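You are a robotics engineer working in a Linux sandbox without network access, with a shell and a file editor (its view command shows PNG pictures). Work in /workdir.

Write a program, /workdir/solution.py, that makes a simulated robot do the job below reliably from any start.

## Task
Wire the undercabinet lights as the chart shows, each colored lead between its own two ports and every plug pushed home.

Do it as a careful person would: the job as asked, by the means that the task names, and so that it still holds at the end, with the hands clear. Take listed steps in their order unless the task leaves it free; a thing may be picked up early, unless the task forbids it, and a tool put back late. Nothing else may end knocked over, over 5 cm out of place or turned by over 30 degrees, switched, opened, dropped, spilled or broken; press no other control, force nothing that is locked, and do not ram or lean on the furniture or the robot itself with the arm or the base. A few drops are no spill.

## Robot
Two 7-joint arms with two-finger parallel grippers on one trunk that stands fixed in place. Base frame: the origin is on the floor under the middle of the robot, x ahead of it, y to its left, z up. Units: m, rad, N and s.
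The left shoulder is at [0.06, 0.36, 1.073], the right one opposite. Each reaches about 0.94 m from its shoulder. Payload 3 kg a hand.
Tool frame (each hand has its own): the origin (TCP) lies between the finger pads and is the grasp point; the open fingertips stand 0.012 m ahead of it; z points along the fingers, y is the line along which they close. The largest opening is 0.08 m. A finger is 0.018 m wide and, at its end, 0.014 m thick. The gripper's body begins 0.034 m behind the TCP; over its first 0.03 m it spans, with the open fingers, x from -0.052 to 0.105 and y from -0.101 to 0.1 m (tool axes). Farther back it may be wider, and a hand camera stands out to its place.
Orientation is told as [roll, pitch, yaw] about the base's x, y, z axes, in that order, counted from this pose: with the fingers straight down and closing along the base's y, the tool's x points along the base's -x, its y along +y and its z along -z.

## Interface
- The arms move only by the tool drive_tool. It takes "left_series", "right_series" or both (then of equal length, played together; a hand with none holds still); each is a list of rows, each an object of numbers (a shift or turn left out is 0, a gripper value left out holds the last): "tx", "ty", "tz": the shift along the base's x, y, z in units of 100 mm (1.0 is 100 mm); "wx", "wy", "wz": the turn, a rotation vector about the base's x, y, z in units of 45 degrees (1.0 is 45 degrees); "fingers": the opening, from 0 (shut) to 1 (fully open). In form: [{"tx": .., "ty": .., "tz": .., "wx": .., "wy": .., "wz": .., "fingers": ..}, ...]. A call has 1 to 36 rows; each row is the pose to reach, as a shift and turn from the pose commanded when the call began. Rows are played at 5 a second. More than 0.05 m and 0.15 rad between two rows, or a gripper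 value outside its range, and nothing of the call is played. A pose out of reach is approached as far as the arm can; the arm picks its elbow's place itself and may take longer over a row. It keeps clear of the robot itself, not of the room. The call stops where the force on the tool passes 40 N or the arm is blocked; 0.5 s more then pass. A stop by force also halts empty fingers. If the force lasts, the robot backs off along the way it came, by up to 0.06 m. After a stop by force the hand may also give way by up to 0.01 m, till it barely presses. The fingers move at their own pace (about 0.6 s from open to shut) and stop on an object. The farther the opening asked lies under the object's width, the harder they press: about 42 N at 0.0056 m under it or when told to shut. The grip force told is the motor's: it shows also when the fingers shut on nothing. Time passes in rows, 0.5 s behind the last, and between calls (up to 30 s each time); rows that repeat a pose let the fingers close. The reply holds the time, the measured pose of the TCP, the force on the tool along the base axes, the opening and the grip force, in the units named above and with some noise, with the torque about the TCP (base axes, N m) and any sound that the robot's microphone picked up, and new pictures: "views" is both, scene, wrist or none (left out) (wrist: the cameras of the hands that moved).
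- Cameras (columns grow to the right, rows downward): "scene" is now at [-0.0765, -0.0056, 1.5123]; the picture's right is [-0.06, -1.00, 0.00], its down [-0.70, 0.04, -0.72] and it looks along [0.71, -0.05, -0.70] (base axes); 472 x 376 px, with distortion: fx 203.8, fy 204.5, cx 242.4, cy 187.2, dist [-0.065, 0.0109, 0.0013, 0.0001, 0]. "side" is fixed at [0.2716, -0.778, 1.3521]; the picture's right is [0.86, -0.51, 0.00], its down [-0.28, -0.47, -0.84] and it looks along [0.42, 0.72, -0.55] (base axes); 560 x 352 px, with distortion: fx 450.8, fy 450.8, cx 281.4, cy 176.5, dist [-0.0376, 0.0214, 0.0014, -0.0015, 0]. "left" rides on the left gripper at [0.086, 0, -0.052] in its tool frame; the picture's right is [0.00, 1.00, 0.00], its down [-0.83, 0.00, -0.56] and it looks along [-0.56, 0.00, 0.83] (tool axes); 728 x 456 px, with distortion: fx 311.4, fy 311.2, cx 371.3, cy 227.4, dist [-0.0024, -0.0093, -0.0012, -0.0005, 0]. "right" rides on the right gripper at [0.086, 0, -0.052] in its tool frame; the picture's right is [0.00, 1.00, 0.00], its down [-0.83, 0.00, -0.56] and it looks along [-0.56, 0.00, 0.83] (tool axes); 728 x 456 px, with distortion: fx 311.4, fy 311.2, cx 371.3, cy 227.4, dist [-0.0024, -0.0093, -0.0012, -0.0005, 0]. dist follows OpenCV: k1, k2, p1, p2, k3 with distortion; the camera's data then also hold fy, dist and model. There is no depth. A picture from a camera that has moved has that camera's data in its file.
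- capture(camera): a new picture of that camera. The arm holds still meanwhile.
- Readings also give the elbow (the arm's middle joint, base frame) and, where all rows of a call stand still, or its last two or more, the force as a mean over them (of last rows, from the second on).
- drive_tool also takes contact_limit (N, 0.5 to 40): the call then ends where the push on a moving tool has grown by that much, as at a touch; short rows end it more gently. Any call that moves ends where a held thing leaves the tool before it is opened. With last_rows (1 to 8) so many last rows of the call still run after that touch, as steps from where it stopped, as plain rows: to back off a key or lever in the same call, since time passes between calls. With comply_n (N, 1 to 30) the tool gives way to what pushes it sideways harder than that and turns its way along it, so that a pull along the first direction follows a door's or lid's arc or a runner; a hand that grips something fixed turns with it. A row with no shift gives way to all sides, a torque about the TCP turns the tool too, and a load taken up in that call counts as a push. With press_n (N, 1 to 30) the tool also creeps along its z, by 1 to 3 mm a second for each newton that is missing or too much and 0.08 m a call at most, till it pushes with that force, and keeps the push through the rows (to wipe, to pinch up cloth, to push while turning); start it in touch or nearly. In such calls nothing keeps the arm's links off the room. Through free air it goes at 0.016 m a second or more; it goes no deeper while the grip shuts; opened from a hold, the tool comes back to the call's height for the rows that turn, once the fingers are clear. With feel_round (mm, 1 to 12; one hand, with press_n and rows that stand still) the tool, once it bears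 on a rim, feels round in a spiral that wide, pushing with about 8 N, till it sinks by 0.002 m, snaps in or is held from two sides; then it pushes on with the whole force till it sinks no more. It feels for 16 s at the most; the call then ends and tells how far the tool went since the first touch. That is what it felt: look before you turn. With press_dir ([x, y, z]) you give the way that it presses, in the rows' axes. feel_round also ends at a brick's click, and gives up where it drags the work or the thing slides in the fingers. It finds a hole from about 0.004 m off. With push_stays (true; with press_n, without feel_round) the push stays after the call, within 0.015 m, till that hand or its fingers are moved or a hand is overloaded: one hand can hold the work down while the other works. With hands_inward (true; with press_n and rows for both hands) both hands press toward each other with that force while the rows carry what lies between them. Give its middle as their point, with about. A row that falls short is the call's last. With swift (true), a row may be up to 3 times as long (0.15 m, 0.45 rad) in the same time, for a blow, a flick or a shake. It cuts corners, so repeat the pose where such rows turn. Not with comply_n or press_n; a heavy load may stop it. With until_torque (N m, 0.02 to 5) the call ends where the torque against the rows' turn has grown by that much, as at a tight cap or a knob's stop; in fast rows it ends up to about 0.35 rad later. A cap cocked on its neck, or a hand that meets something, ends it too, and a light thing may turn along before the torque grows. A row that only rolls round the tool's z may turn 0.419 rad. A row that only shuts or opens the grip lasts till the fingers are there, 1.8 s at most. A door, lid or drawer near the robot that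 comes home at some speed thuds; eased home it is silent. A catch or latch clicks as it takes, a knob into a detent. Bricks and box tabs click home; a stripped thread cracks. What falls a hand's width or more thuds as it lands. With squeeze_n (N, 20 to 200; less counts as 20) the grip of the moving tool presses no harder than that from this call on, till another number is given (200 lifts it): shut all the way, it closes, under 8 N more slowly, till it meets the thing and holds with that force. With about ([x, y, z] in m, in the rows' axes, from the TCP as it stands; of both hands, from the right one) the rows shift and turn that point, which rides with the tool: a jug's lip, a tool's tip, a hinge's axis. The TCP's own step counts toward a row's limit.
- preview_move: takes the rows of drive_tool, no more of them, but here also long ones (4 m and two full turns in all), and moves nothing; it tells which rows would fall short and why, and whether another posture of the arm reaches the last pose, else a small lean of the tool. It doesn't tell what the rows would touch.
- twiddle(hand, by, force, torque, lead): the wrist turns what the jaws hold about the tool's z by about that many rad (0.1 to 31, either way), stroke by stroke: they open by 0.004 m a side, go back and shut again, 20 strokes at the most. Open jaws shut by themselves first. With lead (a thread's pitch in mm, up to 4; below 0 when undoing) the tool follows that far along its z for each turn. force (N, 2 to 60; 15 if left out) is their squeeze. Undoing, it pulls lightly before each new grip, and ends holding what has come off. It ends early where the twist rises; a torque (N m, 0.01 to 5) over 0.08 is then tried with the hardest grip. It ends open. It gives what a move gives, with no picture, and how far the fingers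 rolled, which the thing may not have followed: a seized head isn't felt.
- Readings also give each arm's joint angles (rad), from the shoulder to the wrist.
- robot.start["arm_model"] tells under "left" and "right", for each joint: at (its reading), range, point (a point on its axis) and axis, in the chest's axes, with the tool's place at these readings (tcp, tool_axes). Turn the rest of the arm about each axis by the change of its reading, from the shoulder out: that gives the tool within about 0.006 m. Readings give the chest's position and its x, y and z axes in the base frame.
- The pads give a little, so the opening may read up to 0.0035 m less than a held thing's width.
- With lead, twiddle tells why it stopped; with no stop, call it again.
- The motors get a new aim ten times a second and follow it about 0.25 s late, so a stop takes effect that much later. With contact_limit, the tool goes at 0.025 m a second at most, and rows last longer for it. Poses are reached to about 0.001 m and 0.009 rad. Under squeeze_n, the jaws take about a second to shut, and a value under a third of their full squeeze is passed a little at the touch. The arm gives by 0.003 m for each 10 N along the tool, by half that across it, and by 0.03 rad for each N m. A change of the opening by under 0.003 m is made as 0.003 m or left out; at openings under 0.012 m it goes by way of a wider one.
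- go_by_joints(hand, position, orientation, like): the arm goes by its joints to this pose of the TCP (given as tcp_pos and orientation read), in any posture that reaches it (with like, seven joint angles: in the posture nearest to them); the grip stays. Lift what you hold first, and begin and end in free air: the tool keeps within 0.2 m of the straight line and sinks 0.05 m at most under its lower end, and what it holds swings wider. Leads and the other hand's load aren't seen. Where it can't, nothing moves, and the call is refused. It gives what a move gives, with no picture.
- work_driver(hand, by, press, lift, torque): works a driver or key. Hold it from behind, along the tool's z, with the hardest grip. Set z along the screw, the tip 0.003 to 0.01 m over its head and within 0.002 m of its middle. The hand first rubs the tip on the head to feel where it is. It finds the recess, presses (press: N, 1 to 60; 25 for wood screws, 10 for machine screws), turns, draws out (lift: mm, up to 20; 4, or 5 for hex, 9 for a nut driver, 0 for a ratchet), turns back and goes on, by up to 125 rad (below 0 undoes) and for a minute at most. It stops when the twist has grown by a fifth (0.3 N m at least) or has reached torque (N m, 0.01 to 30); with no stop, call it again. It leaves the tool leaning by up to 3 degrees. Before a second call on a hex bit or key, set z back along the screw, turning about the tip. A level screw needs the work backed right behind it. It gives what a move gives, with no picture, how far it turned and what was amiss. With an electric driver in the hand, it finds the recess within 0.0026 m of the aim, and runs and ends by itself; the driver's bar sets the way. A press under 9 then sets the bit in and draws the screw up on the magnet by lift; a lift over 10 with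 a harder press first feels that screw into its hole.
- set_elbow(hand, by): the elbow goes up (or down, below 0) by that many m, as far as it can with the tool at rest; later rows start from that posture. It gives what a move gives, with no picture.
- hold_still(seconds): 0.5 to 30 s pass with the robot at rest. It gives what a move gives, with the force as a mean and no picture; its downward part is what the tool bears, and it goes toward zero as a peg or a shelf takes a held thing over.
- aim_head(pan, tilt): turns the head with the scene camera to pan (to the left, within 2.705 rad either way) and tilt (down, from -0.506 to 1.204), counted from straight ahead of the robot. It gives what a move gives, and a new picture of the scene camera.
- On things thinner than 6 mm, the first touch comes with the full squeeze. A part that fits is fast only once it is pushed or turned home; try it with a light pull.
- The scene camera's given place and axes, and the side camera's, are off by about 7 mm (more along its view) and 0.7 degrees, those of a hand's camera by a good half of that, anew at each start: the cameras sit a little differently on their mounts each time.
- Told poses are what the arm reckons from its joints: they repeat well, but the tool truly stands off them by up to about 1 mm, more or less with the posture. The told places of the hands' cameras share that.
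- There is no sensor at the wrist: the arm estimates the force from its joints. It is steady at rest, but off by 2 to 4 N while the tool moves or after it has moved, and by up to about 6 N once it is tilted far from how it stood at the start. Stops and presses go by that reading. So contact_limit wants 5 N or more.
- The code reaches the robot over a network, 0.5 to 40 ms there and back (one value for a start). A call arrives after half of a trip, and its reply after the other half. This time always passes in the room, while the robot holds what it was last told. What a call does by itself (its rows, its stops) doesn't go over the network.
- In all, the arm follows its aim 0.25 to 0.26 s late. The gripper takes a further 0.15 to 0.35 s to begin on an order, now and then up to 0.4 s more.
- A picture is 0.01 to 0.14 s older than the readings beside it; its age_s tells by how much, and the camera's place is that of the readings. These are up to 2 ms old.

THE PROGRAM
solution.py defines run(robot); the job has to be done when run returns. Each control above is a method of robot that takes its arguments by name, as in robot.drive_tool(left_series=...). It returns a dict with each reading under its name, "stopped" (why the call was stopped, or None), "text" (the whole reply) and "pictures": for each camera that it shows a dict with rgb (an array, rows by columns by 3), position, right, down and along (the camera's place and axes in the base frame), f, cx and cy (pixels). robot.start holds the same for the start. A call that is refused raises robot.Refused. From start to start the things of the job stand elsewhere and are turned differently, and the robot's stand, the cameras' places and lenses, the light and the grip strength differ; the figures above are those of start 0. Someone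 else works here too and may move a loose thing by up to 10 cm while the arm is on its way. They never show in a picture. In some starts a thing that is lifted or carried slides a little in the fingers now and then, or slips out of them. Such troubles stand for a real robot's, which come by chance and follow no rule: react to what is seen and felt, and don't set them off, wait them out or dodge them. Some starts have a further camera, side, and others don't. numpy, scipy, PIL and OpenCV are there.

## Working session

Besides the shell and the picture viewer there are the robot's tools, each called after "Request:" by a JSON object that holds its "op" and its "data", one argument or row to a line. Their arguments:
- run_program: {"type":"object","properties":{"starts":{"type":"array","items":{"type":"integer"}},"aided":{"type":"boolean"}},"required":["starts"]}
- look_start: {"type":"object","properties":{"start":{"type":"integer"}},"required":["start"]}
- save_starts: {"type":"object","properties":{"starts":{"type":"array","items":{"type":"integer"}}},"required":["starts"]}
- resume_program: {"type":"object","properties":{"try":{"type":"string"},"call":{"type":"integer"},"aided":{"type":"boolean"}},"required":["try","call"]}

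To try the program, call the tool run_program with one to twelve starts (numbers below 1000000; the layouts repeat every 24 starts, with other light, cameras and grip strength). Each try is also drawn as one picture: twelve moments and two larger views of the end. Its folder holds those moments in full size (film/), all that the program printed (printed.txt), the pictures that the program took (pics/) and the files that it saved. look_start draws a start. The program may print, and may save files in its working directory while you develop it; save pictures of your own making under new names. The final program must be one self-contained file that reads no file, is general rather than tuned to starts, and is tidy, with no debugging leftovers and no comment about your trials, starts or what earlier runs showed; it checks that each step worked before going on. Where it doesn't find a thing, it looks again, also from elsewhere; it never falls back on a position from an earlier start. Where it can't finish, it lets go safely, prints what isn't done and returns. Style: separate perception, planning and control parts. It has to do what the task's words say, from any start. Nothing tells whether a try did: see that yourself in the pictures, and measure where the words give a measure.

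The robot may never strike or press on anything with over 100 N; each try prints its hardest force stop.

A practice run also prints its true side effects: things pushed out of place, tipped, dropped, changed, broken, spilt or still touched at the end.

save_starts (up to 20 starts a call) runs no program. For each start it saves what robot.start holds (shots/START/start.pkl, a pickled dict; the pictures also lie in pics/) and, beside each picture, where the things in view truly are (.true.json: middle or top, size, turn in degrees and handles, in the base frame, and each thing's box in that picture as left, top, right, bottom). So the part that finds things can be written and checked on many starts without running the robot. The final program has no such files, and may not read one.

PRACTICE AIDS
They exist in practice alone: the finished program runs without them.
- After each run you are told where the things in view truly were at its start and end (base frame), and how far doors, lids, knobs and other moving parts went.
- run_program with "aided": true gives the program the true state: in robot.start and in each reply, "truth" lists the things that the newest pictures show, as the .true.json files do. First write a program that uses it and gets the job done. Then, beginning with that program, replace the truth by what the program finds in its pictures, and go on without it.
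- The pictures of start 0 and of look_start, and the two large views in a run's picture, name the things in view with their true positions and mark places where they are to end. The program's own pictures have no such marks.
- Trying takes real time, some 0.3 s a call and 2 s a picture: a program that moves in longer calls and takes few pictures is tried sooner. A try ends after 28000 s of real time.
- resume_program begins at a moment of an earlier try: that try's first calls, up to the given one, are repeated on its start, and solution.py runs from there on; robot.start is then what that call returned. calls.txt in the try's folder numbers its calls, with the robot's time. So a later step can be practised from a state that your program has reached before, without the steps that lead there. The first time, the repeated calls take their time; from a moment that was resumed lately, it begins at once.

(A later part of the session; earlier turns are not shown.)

View /workdir/v/a.png

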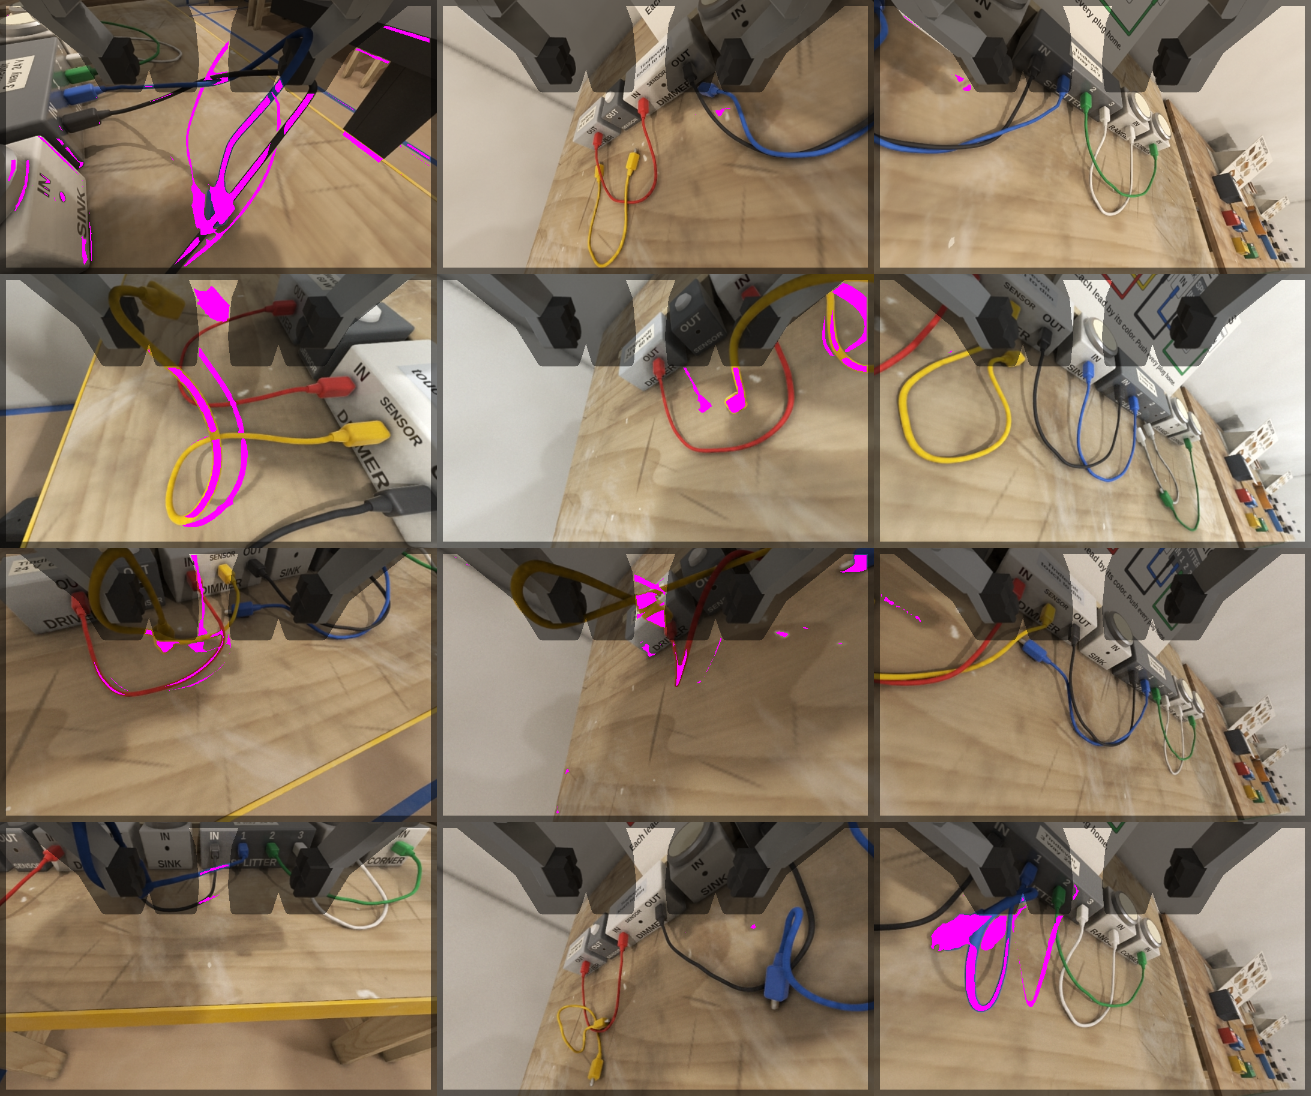

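```bash
cd /workdir/dev; ls; wc -l src/*.py; cat build.sh
```

```text
build.sh
cal007.pkl
drag.pkl
e1.py
e2.py
e3.py
e4.py
e5.py
e6.py
ed.py
exp.py
explore_base.py
force.py
geo.py
kin.py
lib.py
mkresume.py
mont.py
ov.sh
pr.sh
pushes.py
replay.py
resume.py
seq.py
short.py
solution_025.py
solution_030.py
src
src_008
src_009
src_011
src_013
src_015
src_016
src_018
src_020
src_021
src_023
src_025
src_030
t1.py
t10.py
t11.py
t12.py
t13.py
t14.py
t15.py
t16.py
t17.py
t18.py
t19.py
t2.py
t20.py
t21.py
t22.py
t23.py
t24.py
t25.py
t26.py
t27.py
t28.py
t29.py
t3.py
t30.py
t31.py
t32.py
t33.py
t34.py
t35.py
t36.py
t37.py
t38.py
t39.py
t4.py
t40.py
t41.py
t42.py
t43.py
t44.py
t45.py
t46.py
t47.py
t48.py
t49.py
t5.py
t50.py
t51.py
t52.py
t6.py
t60.py
t61.py
t62.py
t63.py
t64.py
t65.py
t66.py
t67.py
t68.py
t69.py
t7.py
t70.py
t71.py
t72.py
t73.py
t74.py
t75.py
t76.py
t77.py
t78.py
t8.py
t80.py
t81.py
t82.py
t83.py
t84.py
t9.py
t_cal.py
tail.py
tops.py
x1.py
  113 src/00_head.py
  193 src/10_view.py
  169 src/20_bench.py
   47 src/30_colour.py
  367 src/35_plugs.py
  359 src/50_grasps.py
  180 src/55_order.py
  141 src/70_arms.py
  206 src/75_hand.py
  239 src/90_job.py
 2014 total
#!/bin/bash
cd /workdir
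if [ "$1" = final ]; then cat dev/src/*.py > solution.py; else cat dev/src/*.py dev/tail.py $2 > solution.py; fi
python3 -m py_compile solution.py && wc -l solution.py; rm -rf __pycache__
```

```bash
cd /workdir/dev; cat src/75_hand.py
```

```text
# --------------------------------------------------------------------------------------
# Control: handling a plug
# --------------------------------------------------------------------------------------

CARRY_HEIGHT = 0.064
STAND_OFF = 0.038  # how far short of home the plug is lined up with its port
OVERTRAVEL = 0.009  # how far beyond home a firm push aims, since the arm gives
PIN_LENGTH = PIN_TIP - PLUG_FRONT
TAUT = 14.0  # the pull in N at which a carried lead counts as caught
FIRM = 33.0  # the force in N that seats or unseats most plugs
SEATING, UNSEATING = "snap", "pop"  # how a plug sounds as it goes home and as it comes out


class Setback(Exception):
    """A step did not work; the hand lets go and the scene is looked at afresh."""


def backed_off(pose, distance):
    return pose.shifted(-distance * pose.axes[:, 2])


def rest_step(arm):
    """Out of the other arm's way and well above the bench."""
    return Step(Pose(np.array([-0.24, arm.shoulder[1] + 0.06 * arm.sign, 0.23]), FINGERS_DOWN))


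class Handling:
    """One hand's dealings with one plug; tugged_out tells that they pulled another from its port."""

    def __init__(self, arms, grasp):
        self.arms = arms
        self.arm = arms.by_side[grasp.side]
        self.grasp = grasp
        self.grip = grasp.grip
        self.tugged_out = False

    def move(self, *steps, **options):
        reply = self.arms.move({self.arm: list(steps)}, **options)
        self.tugged_out |= UNSEATING in reply["text"]
        return reply

    @property
    def plug_pose(self):
        return self.arm.pose @ self.grip

    def tool_for(self, plug_pose):
        return plug_pose @ self.grip.inverse()

    def hover(self):
        """Bring the hand over the plug, the other out of its way, and return a close view."""
        other = self.arms.other(self.arm)
        above = backed_off(self.grasp.tool, 0.06)
        steps = [Step(backed_off(above, 0.05), TRAVEL, self.grasp.opening), Step(above), Step()]
        self.arms.move({other: [rest_step(other)], self.arm: steps})
        if not self.arm.is_at(above, 0.005, 0.05):
            raise Setback("the hand did not get over the plug")
        return self.arm.view(self.arms.capture(self.arm))

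    def take(self, grasp):
        """Come down on the plug and shut the fingers."""
        self.grasp, self.grip = grasp, grasp.grip
        above = backed_off(grasp.tool, 0.06)
        steps = [Step(backed_off(grasp.tool, 0.035), CARRY, grasp.opening)]
        if not self.arm.is_at(above, 0.003, 0.03) or abs(self.arm.opening - grasp.opening) > 0.003:
            steps[:0] = [Step(above, CARRY, grasp.opening)] * 2
        self.move(*steps)
        self.move(Step(grasp.tool, CREEP), pressing=True, contact_limit=10.0)
        if not self.arm.is_at(grasp.tool, 0.005, 0.04):
            raise Setback("something kept the fingers from coming down")
        self.move(Step(opening=0.0), pressing=True)
        if not grasp.on_cord:
            centre = (grasp.tool @ grasp.grip).p
            x, _, z = self.arm.pose.inverse().apply(np.r_[centre[:2], max(centre[2], self.arm.opening / 2)])
            self.grip = Pose(np.array([x, 0.0, z]), grasp.grip.axes)
        self.check_hold()

    def check_hold(self):
        low, high = self.grasp.widths
        if not low < self.arm.opening < high:
            raise Setback("the fingers do not hold the plug")

    def slip_out(self, distance):
        """Draw the plug back this far along the bench, but not toward the devices."""
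        shift = 0.001 * UP - distance * frame(self.plug_pose.heading)[:, 0]
        if distance > 0.0 and shift[0] < 0.002 and not self.grasp.on_cord:
            self.move(Step(self.arm.pose.shifted(shift), CREEP), contact_limit=TAUT)

    def withdraw(self):
        """If the pin is at the devices, draw the plug straight back; return whether it is free."""
        if self.grasp.on_cord or self.plug_pose.apply((PIN_TIP, 0.0, 0.0))[0] < -0.002:
            return True
        back = self.arm.pose.shifted((-0.005 - PIN_LENGTH, 0.0, 0.0))
        reply = self.arms.move({self.arm: [Step(back, CREEP)]}, contact_limit=FIRM)
        self.check_hold()
        return not reply["stopped"]

    def carry_to(self, tool):
        """Take the plug up, over and down; return whether the lead allowed it."""
        steps = [Step(way.shifted(max(CARRY_HEIGHT - (way @ self.grip).p[2], 0.0) * UP), CARRY)
                 for way in (self.arm.pose, tool)]
        return not self.move(*steps, Step(tool, CARRY), contact_limit=TAUT)["stopped"]

    def line_up(self, mouth):
        """Carry the plug in front of its port and see how it now sits in the fingers."""
        ahead = self.tool_for(home_pose(mouth).shifted((-STAND_OFF, 0.0, 0.0)))
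        arrived = self.carry_to(ahead) and self.arm.is_at(ahead, 0.006, 0.06)
        self.check_hold()
        if not arrived:
            self.set_down(self.grasp.tool)
            raise Setback("the plug could not be carried to its port")
        view = self.arm.view(self.arms.capture(self.arm))
        held_square = self.arm.opening < 2 * PLUG_HALF + 0.002
        error = pin_height_error(view, self.plug_pose) if held_square else 0.0
        self.grip = self.grip.shifted(self.grip.axes[:, 2] * error * ramp(abs(error), 0.0008, 0.002))
        return view

    def press_home(self, mouth):
        """Press a plug firmly into the port that it is in."""
        beyond = self.tool_for(home_pose(mouth).shifted((OVERTRAVEL, 0.0, 0.0)))
        return self.move(Step(beyond, 0.7 * CREEP), pressing=True, contact_limit=FIRM)

    def push_home(self, mouth):
        """Push the plug into the port, feeling for the hole if need be; return whether it snapped home."""
        home = home_pose(mouth)

        def snaps(steps, **options):
            return SEATING in self.move(*steps, pressing=True, **options)["text"]

        def to_depths(*depths):
            return [Step(self.tool_for(home.shifted((depth, 0.0, 0.0))), CREEP) for depth in depths]

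        snapped = snaps(to_depths(-0.018, -0.003), contact_limit=12.0)
        if snapped or home.p[0] - self.plug_pose.p[0] < PIN_LENGTH + 0.001:
            snapped |= SEATING in self.press_home(mouth)["text"]
        if not snapped:
            inward = self.arm.bench.axes[:, 0].tolist()
            snapped = snaps([Step(), Step()], press_n=20.0, feel_round=7.0, press_dir=inward)
            home = Pose(np.r_[home.p[0], self.plug_pose.p[1:]], home.axes)
            snapped |= snaps(to_depths(0.012), contact_limit=FIRM if snapped else 40.0)
        return snapped

    def press_afresh(self, mouth):
        """If the plug went in sitting askew in the fingers, take a new hold of it and press it once more."""
        self.grip = self.grasp.grip
        if np.linalg.norm(self.plug_pose.p - home_pose(mouth).p) > 0.003:
            mouth = np.r_[mouth[0], self.plug_pose.p[1], mouth[2]]
            self.release()
            self.move(Step(self.tool_for(home_pose(mouth)), CREEP), pressing=True, contact_limit=8.0)
            self.move(Step(opening=0.0), pressing=True)
            self.press_home(mouth)

    def plug_in(self, mouth):
        """Return whether the plug is now home; one that a firm pull leaves in its port was so already."""
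        if self.withdraw():
            self.line_up(mouth)
            if not self.push_home(mouth):
                return False
            self.press_afresh(mouth)
            return True
        if np.linalg.norm(self.plug_pose.p - home_pose(mouth).p) > 0.008:
            return False
        self.press_home(mouth)
        return True

    def set_down(self, tool):
        """Set the plug down at this tool pose or, if its lead is caught, short of it."""
        if not self.withdraw():
            raise Setback("the plug is stuck in a port")
        arrived = self.carry_to(tool.shifted(0.012 * UP))
        if not arrived:
            self.check_hold()
            self.give_way()
            tool = self.arm.pose.shifted((tool.p[2] - self.arm.pose.p[2]) * UP)
        self.move(Step(tool, CREEP), pressing=True, contact_limit=8.0)
        if not arrived:
            raise Setback("the lead is caught")

    def give_way(self):
        """Follow the pull of a taut cord a little way, but not toward the devices if they are near."""
        pose = self.arm.pose
        shift = 0.025 * unit(self.arm.force @ self.arm.bench.axes * (1.0, 1.0, 0.0))
        shift[0] = min(shift[0], max(-0.07 - pose.p[0], 0.0))
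        self.move(Step(pose.shifted(shift), CARRY), contact_limit=TAUT)

    def release(self):
        """Ease off any push and open the fingers a little."""
        self.move(Step(self.arm.pose, CARRY), Step(opening=max(self.arm.opening, RELEASE_OPENING)), pressing=True)

    def let_go(self):
        """Release the plug and draw the hand up, freeing it from cords."""
        self.release()
        for opening in (None, 0.05, 0.0, 0.03):
            up = backed_off(self.arm.pose, max(0.12 - self.arm.pose.p[2], 0.0))
            if not self.move(Step(up, CARRY, opening), contact_limit=TAUT)["stopped"]:
                return
            self.give_way()

    def shed(self, finger):
        """Lower a lead that hangs on the left (1) or right (-1) finger, and slide that finger from under it."""
        other = self.arms.other(self.arm)
        low = Pose(np.array([-0.14, self.grasp.tool.p[1], 0.085]), tool_axes(roll=finger * np.pi / 4))
        self.arms.move({other: [rest_step(other)]})
        self.move(*(Step(self.arm.within_reach(pose), CARRY, FULL_OPENING)
                    for pose in (low, low.shifted((0.0, 0.05 * finger, 0.105)))))
```

```bash
cd /workdir/dev; cat src/90_job.py
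```

```text
# --------------------------------------------------------------------------------------
# The job
# --------------------------------------------------------------------------------------

MOST_ERRANDS = 80

# Places to look from, for both hands at once: x, the distance to the hand's own side,
# a shift to the left, z, and the tilt and heading in degrees.
OVERVIEW = ((0.60, 0.19, 0.0, 0.0, 0, 0), (0.66, 0.19, -0.06, -0.03, 12, 30),
            (0.70, 0.19, 0.0, -0.05, 22, 0), (0.66, 0.19, 0.06, -0.03, 12, -30))
PORT_VIEWS = (((-0.12, 0.19, 0.07, 0.2, 15, -35), (-0.10, 0.19, 0.0, 0.14, 25, 0), (-0.12, 0.19, -0.07, 0.2, 15, 35)),
              ((-0.12, 0.28, 0.0, 0.14, 25, 0),), ((-0.12, 0.14, 0.0, 0.14, 30, 0),))
FIRST_LOOK = ((-0.08, 0.15, 0.0, 0.21, -15, 0),)
SURVEYS = (((-0.17, 0.24, 0.0, 0.19, 0, 0),),
           ((-0.12, 0.36, 0.0, 0.22, -8, 0), (-0.24, 0.15, 0.0, 0.22, -8, 0)),
           ((-0.09, 0.27, 0.0, 0.17, -15, 0), (-0.2, 0.15, 0.0, 0.17, 0, 0)))
INSPECTION = ((-0.055, 0.14, 0.0, 0.15, -5, 0), (-0.055, 0.26, 0.0, 0.15, -5, 0))
CHART_VIEWS = ((-0.08, 0.0, 0.0, 0.26, 40, 0), (-0.04, 0.06, 0.0, 0.28, 45, 0), (-0.14, -0.05, 0.0, 0.26, 45, 0))
ASIDE = (-0.18, 0.36, 0.0, 0.22, 5, 0)


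def lookout(arm, place):
    x, outward, shift, z, tilt, heading = place
    pose = Pose(np.array([x, outward * arm.sign + shift, z]), tool_axes(np.radians(heading), np.radians(tilt)))
    return [Step(arm.within_reach(pose), TRAVEL, FULL_OPENING)]


def first_that_works(attempt, choices):
    """The result of the attempt for the first choice with which it raises no Trouble."""
    for choice in choices[:-1]:
        try:
            return attempt(choice)
        except Trouble:
            continue
    return attempt(choices[-1])


class Setup:
    """Finds the bench, the chart and the ports, and calibrates the hand cameras on the way."""

    def __init__(self, arms):
        self.arms = arms
        self.album = {arm: [(arms.robot.start["pictures"][arm.side], arm.opening)] for arm in arms}
        self.middle = 0.6 * np.mean([arm.pose.p[1] for arm in arms]) - 0.03
        self.height = min(arm.pose.p[2] for arm in arms) - 0.05

    def photograph(self, places):
        for arm, picture in self.arms.photograph({arm: lookout(arm, place) for arm, place in places.items()}).items():
            self.album[arm].append((picture, arm.opening))

    def views(self, arm):
        return [arm.view(*entry) for entry in self.album[arm]]

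    def find_bench(self, shift):
        """Look around from high above for the bench and the row of devices, then feel for the top."""
        for place in np.array(OVERVIEW) + (shift, 0.0, self.middle + shift, self.height, 0.0, 0.0):
            self.photograph(dict.fromkeys(self.arms, place))
        mounts, points = {}, {}
        for arm in self.arms:
            views = self.views(arm)
            mounts[arm], points[arm] = calibrate_mount(views, matched_features(views), (24.0, 9.0, 3.0, 1.8))
        cloud = np.vstack(list(points.values()))
        bench = find_bench(cloud, rough_top(cloud), 0.5)
        for arm in self.arms:
            arm.mount, arm.bench = mounts[arm], bench
        views = [view for arm in self.arms for view in self.views(arm)[-len(OVERVIEW):]]
        touches = [bare_places(views, arm.shoulder) for arm in self.arms]
        tops = [touch_bench(self.arms, dict(zip(self.arms, places))) for places in zip(*touches)]
        for arm in self.arms:
            arm.bench = arm.bench.shifted(min(top[arm] for top in tops) * UP)

    def read_chart(self, choice):
        place, arm = choice
        self.photograph({arm: place, self.arms.other(arm): ASIDE})
        return read_chart(arm.view(*self.album[arm][-1]))

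    def find_ports(self, places):
        """Look at the devices from close by, settle where each arm reckons them, and find the ports."""
        for place in places:
            self.photograph(dict.fromkeys(self.arms, place))
        for arm in [*self.arms] * 2:
            mount, bench = refine_calibration(self.views(arm))
            arm.mount, arm.bench = arm.mount @ mount, arm.bench @ bench
        for arm in self.arms:
            arm.mount = arm.mount.shifted((-finger_offset(self.views(arm)), 0.0, 0.0))
        gap = sideways_gap(*map(self.views, self.arms))
        for arm in self.arms:
            arm.bench = arm.bench.shifted(arm.bench.axes[:, 1] * arm.sign * gap / 2)
        return find_ports([view for arm in self.arms for view in self.views(arm)], 2 * len(COLOURS))

    def ports_and_chart(self):
        first_that_works(self.find_bench, (0.0, -0.04, 0.04))
        ports = first_that_works(self.find_ports, PORT_VIEWS)
        nearer_first = sorted(self.arms, key=lambda arm: abs(arm.shoulder[1]))
        return ports, first_that_works(self.read_chart, list(itertools.product(CHART_VIEWS, nearer_first)))


class Wiring:
    """Surveys the leads and runs errands until every plug is home."""

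    def __init__(self, arms, ports, chart):
        self.arms, self.ports, self.chart = arms, ports, chart
        self.filled = set()
        self.seats = {}
        self.doubted = set()
        self.tries = Counter()
        self.misses = []
        self.setbacks = Counter()
        self.last_hand = None
        self.first_views = None

    def look_from(self, places):
        return [arm.view(picture) for place in places
                for arm, picture in self.arms.photograph({arm: lookout(arm, place) for arm in self.arms}).items()]

    def first_look(self):
        """The first views of a survey, once a lead that has stayed on the last hand at work is laid down."""
        views = self.look_from(FIRST_LOOK)
        if self.last_hand:
            k = SIDES.index(self.last_hand.arm.side)
            for finger in (1, -1, 1, -1):
                if not hangs_on_fingers(views[k], self.first_views[k]):
                    break
                self.setbacks["a lead hung on a finger"] += 1
                self.last_hand.shed(finger)
                views = self.look_from(FIRST_LOOK)
        self.first_views = views
        return list(views)

    @property
    def all_filled(self):
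        return len(self.filled) == len(self.ports)

    def forget_emptied_ports(self, views):
        self.filled = {port for port in self.filled if port_evidence(views, self.chart[port], self.ports[port]) > -0.4}

    def faults(self, views):
        """The kind of errand for each port whose plug has crept out or pinches a cord."""
        crept = {port: PRESS for port, seat in self.seats.items() if seat.has_shifted(views)}
        return crept | {port: UNPLUG for port in self.filled if pinches_cord(views, self.chart[port], self.ports[port])}

    def survey(self):
        """Find the plugs and choose an errand, looking from further places while no sure one turns up."""
        views = self.first_look()
        for places in SURVEYS:
            views += self.look_from(places)
            self.forget_emptied_ports(views)
            self.seats = {port: self.seats.get(port) or Seat(views, self.ports[port]) for port in self.filled}
            scene = Scene(find_plugs(views, self.ports, self.chart, self.filled), self.ports, self.chart,
                          {arm.side: arm.shoulder for arm in self.arms}, self.misses)
            if self.all_filled:
                return mending_errand(self.faults(views), scene, self.tries), scene, views
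            errand = next_errand(scene, self.tries)
            if errand and not errand.plug.hidden:
                break
        return errand, scene, views

    def passes_inspection(self):
        """Look closely at the filled ports; a plug that seems to stand out is to be seated anew."""
        views = self.look_from(INSPECTION)
        self.forget_emptied_ports(views)
        doubts = set(np.flatnonzero(standing_out(views, self.ports) > 0.0035).tolist()) - self.doubted
        self.filled -= doubts
        self.doubted |= doubts
        return self.all_filled

    @staticmethod
    def confirm(errand, scene, views, close_view):
        """The errand and the scene, corrected by a close view."""
        if any(has_moved(close_view, plug) for plug in scene.plugs if plug.port is None):
            raise Setback("a lead has moved")
        side, views = errand.grasp.side, views + [close_view]
        plugs = {plug: seen_again(plug, views) if plug.colour == errand.plug.colour else plug for plug in scene.plugs}
        scene = replace(scene, plugs=list(plugs.values()))
        better = plan_errand(errand.kind, plugs[errand.plug], errand.port,
                             replace(scene, shoulders={side: scene.shoulders[side]}))
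        if better.cost > errand.cost + 2.0:
            raise Setback("the plug is harder to take than it seemed")
        return better, scene

    def carry_out(self, errand, scene, views):
        hand = self.last_hand = Handling(self.arms, errand.grasp)
        mouth = self.ports[errand.port]
        self.tries[errand.port, errand.kind] += 1
        try:
            errand, scene = self.confirm(errand, scene, views, hand.hover())
            hand.take(errand.grasp)
            if errand.plug.port is None:
                hand.slip_out(depth_under_cords(errand.plug, scene))
            if errand.kind in MOVES:
                self.filled.discard(errand.port)
                hand.set_down(errand.rest)
            elif errand.kind == PRESS:
                hand.press_home(mouth)
                del self.seats[errand.port]
            elif hand.plug_in(mouth):
                self.filled.add(errand.port)
            else:
                self.setbacks["the plug did not go into its port"] += 1
                hand.set_down(resting_place(errand.grasp, errand.plug, mouth, scene)[0])
        except (Setback, self.arms.robot.Refused) as setback:
            self.setbacks[str(setback)] += 1
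            self.misses.append(errand.grasp.tool)
        hand.let_go()
        if hand.tugged_out:
            self.filled -= {other.port for other in scene.partners(errand.plug)}

    def wire(self):
        for _ in range(MOST_ERRANDS):
            errand, scene, views = self.survey()
            if not errand and not self.all_filled:
                errand, scene, views = self.survey()
            if errand:
                self.carry_out(errand, scene, views)
            elif not self.all_filled or self.passes_inspection():
                break
        self.arms.move({arm: [rest_step(arm)] for arm in self.arms})

    def report(self):
        missing = [f"{colour} in port {port + 1} from the left"
                   for port, colour in enumerate(self.chart) if port not in self.filled]
        outcome = "Not done: " + ", ".join(missing) + "." if missing else "All plugs are home."
        mishaps = self.setbacks + Counter({"something was heard to fall": self.arms.falls})
        listed = ", ".join(f"{mishap} ({count})" for mishap, count in mishaps.items())
        return f"{outcome} On the way: {listed}." if mishaps else outcome


def run(robot):
    arms = Arms(robot)
    try:
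        wiring = Wiring(arms, *Setup(arms).ports_and_chart())
    except (Trouble, robot.Refused) as trouble:
        print(f"Nothing is wired: {trouble}.")
        return
    try:
        wiring.wire()
    except robot.Refused as refusal:
        print(f"A move was refused: {refusal}")
    print(wiring.report())
```

```bash
cd /workdir/dev; cat src/00_head.py src/70_arms.py
```

```text
"""Wire the undercabinet lights as the chart shows.

The two hand cameras calibrate themselves, find the bench, the row of ports and the
chart, and then survey the leads before every move.  A planner picks the next plug so
that wired leads cover loose plugs as little as possible; a plug that cannot be taken
where it lies is first moved to a free place.

Unless a name says otherwise, places are given in the bench frame: x into the ports
(zero at the devices' fronts), y to the left along the row, z up from the bench top.
"""
import itertools
from collections import Counter
from dataclasses import dataclass, replace
from functools import cache, cached_property

import cv2
import numpy as np
from scipy import ndimage
from scipy.optimize import least_squares
from scipy.spatial.transform import Rotation

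# --------------------------------------------------------------------------------------
# Sizes of the parts (m) and plain geometry
# --------------------------------------------------------------------------------------

COLOURS = ("red", "yellow", "green", "blue", "black", "white")
SIDES = ("left", "right")

PLUG_HALF = 0.007  # half the width of a plug's square body
PLUG_DIAGONAL = 2 * np.sqrt(2) * PLUG_HALF
PLUG_FRONT = 0.014  # this and the next three: along the plug's axis, from its middle
PLUG_REAR = -0.012
PIN_TIP = 0.024
SLEEVE_END = -0.024
CORD_RADIUS = 0.0023
CORD_LENGTH = 0.315
HOLE_RADIUS = 0.0032
DEVICE_TOP = 0.074
BENCH_DEPTH = 0.245  # from the devices to the front edge
BENCH_HALF_WIDTH = 0.55
PORT_BAND = np.array([0.02, 0.05])  # heights between which ports are looked for

UP = np.array([0.0, 0.0, 1.0])
FINGERS_DOWN = np.diag([-1.0, 1.0, -1.0])


class Trouble(Exception):
    """Something that the job needs could not be found or done."""


def unit(v):
    v = np.asarray(v, float)
    return v / np.maximum(np.linalg.norm(v, axis=-1, keepdims=True), 1e-12)


def wrap(angle):
    return (angle + np.pi) % (2 * np.pi) - np.pi


def frame(heading=0.0, rise=0.0, roll=0.0):
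    """Axes whose x has this heading, rises by this angle and is rolled about itself."""
    angles = np.stack(np.broadcast_arrays(heading, np.negative(rise), roll), -1)
    return Rotation.from_euler("ZYX", angles).as_matrix()


def tool_axes(heading=0.0, tilt=0.0, roll=0.0):
    """Tool axes with the fingers down, leaning by tilt toward the heading."""
    return frame(heading, 0.0, roll) @ frame(0.0, tilt) @ FINGERS_DOWN


def turn_between(start, end):
    return Rotation.from_matrix(end @ start.T).as_rotvec()


def path_length(points):
    return np.linalg.norm(np.diff(points, axis=-2), axis=-1).sum(-1)


def ramp(value, zero_at, one_at):
    return np.clip((value - zero_at) / (one_at - zero_at), 0.0, 1.0)


@dataclass(frozen=True, eq=False)
class Pose:
    """A place and a set of axes (columns)."""

    p: np.ndarray
    axes: np.ndarray

    def __matmul__(self, other):
        return Pose(self.apply(other.p), self.axes @ other.axes)

    def apply(self, points):
        return np.asarray(points) @ self.axes.T + self.p

    def inverse(self):
        return Pose(-self.p @ self.axes, self.axes.T)

    def shifted(self, shift):
        return Pose(self.p + shift, self.axes)

    @property
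    def heading(self):
        return np.arctan2(self.axes[1, 0], self.axes[0, 0])

    @property
    def rise(self):
        return np.arcsin(self.axes[2, 0])


SAME_PLACE = Pose(np.zeros(3), np.eye(3))


# --------------------------------------------------------------------------------------
# Control: moving the arms
# --------------------------------------------------------------------------------------

FULL_OPENING = 0.08
ROWS_PER_SECOND = 5
TRAVEL, CARRY, CREEP = 0.24, 0.16, 0.025  # speeds in m/s
LANDING = "thud"  # how a thing sounds that has fallen


@dataclass(frozen=True, eq=False)
class Step:
    """Go straight to a tool pose (None: stay), with the fingers set to this opening."""

    pose: Pose | None = None
    speed: float = TRAVEL
    opening: float | None = None


class Arm:
    """One arm: its readings, its commanded pose, and its own reckoning of camera and bench."""

    def __init__(self, side, readings):
        self.side = side
        self.sign = 1.0 if side == "left" else -1.0
        self.bench = SAME_PLACE
        self.mount = SAME_PLACE
        self.read(readings)
        self.aim = self.measured

    def read(self, readings):
        turn = Rotation.from_euler("xyz", readings[f"{self.side}_orientation"]).as_matrix()
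        self.measured = Pose(np.array(readings[f"{self.side}_tcp_pos"], float), turn @ FINGERS_DOWN)
        self.opening = readings[f"{self.side}_gripper_width"]
        self.force = np.array(readings[f"{self.side}_wrist_force"], float)

    @property
    def pose(self):
        return self.bench.inverse() @ self.measured

    @property
    def shoulder(self):
        return self.bench.inverse().apply(SHOULDERS[self.side])

    def is_at(self, pose, distance, angle):
        return (np.linalg.norm(pose.p - self.pose.p) < distance
                and np.linalg.norm(turn_between(pose.axes, self.pose.axes)) < angle)

    def view(self, picture, opening=None):
        return View(picture, self.opening if opening is None else opening, self.mount, self.bench.inverse())

    def within_reach(self, pose):
        """The pose, drawn toward the shoulder as far as the arm's length asks."""
        lack = max(0.02 - spare_reach(self.shoulder, pose.p, pose.axes), 0.0)
        return pose.shifted(1.2 * lack * unit((self.shoulder - pose.p) * (1.0, 1.0, 0.0)))

    def waypoints(self, steps):
        """One pose (base frame) and opening for each row."""
        points, start = [], self.aim
        for step in steps:
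            end = start if step.pose is None else self.bench @ step.pose
            shift, turn = end.p - start.p, turn_between(start.axes, end.axes)
            count = int(np.ceil(max(np.linalg.norm(shift) * ROWS_PER_SECOND / step.speed,
                                    np.linalg.norm(turn) / 0.145, 1.0)))
            points += [(Pose(start.p + share * shift, Rotation.from_rotvec(share * turn).as_matrix() @ start.axes),
                        step.opening) for share in np.arange(1, count + 1) / count]
            start = end
        return points

    def row(self, pose, opening):
        values = np.r_[(pose.p - self.aim.p) / 0.1, turn_between(self.aim.axes, pose.axes) / (np.pi / 4)]
        row = dict(zip(("tx", "ty", "tz", "wx", "wy", "wz"), values.tolist()))
        return row if opening is None else {**row, "fingers": float(ramp(opening, 0.0, FULL_OPENING))}


class Arms:
    """Both arms, driven together; falls counts the things heard to land meanwhile."""

    def __init__(self, robot):
        self.robot = robot
        self.falls = 0
        self.by_side = {side: Arm(side, robot.start) for side in SIDES}

    def __iter__(self):
        return iter(self.by_side.values())

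    def other(self, arm):
        return next(other for other in self if other is not arm)

    def move(self, plans, pressing=False, look=False, **options):
        """Play each arm's steps and return the last reply; a stop ends the move."""
        paths = {arm: arm.waypoints(steps) for arm, steps in plans.items()}
        length = max(map(len, paths.values()))
        for first in range(0, length, 36):
            rows = range(first, min(first + 36, length))
            pieces = {arm: [path[min(k, len(path) - 1)] for k in rows] for arm, path in paths.items()}
            series = {f"{arm.side}_series": [arm.row(*point) for point in piece] for arm, piece in pieces.items()}
            views = {"views": "wrist"} if look and rows.stop == length else {}
            reply = self.robot.drive_tool(**series, **views, **options)
            self.falls += LANDING in reply["text"]
            for arm in self:
                arm.read(reply)
            for arm, piece in pieces.items():
                arm.aim = piece[-1][0]
                strayed = not pressing and not arm.is_at(arm.bench.inverse() @ arm.aim, 0.0016, 0.025)
                if reply["stopped"] or strayed or "press_n" in options:
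                    arm.aim = arm.measured
            if reply["stopped"]:
                break
        return reply

    def photograph(self, plans):
        """Move, come to rest, and return a picture from each hand that was given steps."""
        reply = self.move({arm: steps + [Step()] for arm, steps in plans.items()}, look=True)
        pictures = reply.get("pictures") or {}
        return {arm: pictures.get(arm.side) or self.capture(arm) for arm in plans}

    def capture(self, arm):
        """A picture from a hand at rest; its next rows then count from where it truly came to stand."""
        arm.aim = arm.measured
        return self.robot.capture(camera=arm.side)["pictures"][arm.side]


def touch_bench(arms, places):
    """Touch the bench top lightly at a place for each arm, and return how high each found it."""

    def fingertips_at(arm, height, speed):
        return [Step(Pose(places[arm] + (height + FINGERTIP) * UP, FINGERS_DOWN), speed, 0.0)]

    tops = {}
    for height in (0.07, 0.03):
        arms.move({arm: fingertips_at(arm, height, TRAVEL) for arm in arms})
    for arm in arms:
        if not arms.move({arm: fingertips_at(arm, -0.02, 0.5 * CREEP)}, contact_limit=7.0)["stopped"]:
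            arms.move({each: fingertips_at(each, 0.1, CARRY) for each in arms})
            raise Trouble("the bench top is not where it seemed to be")
        tops[arm] = arm.pose.p[2] - FINGERTIP
        arms.move({arm: fingertips_at(arm, 0.07, CARRY)})
    return tops
```

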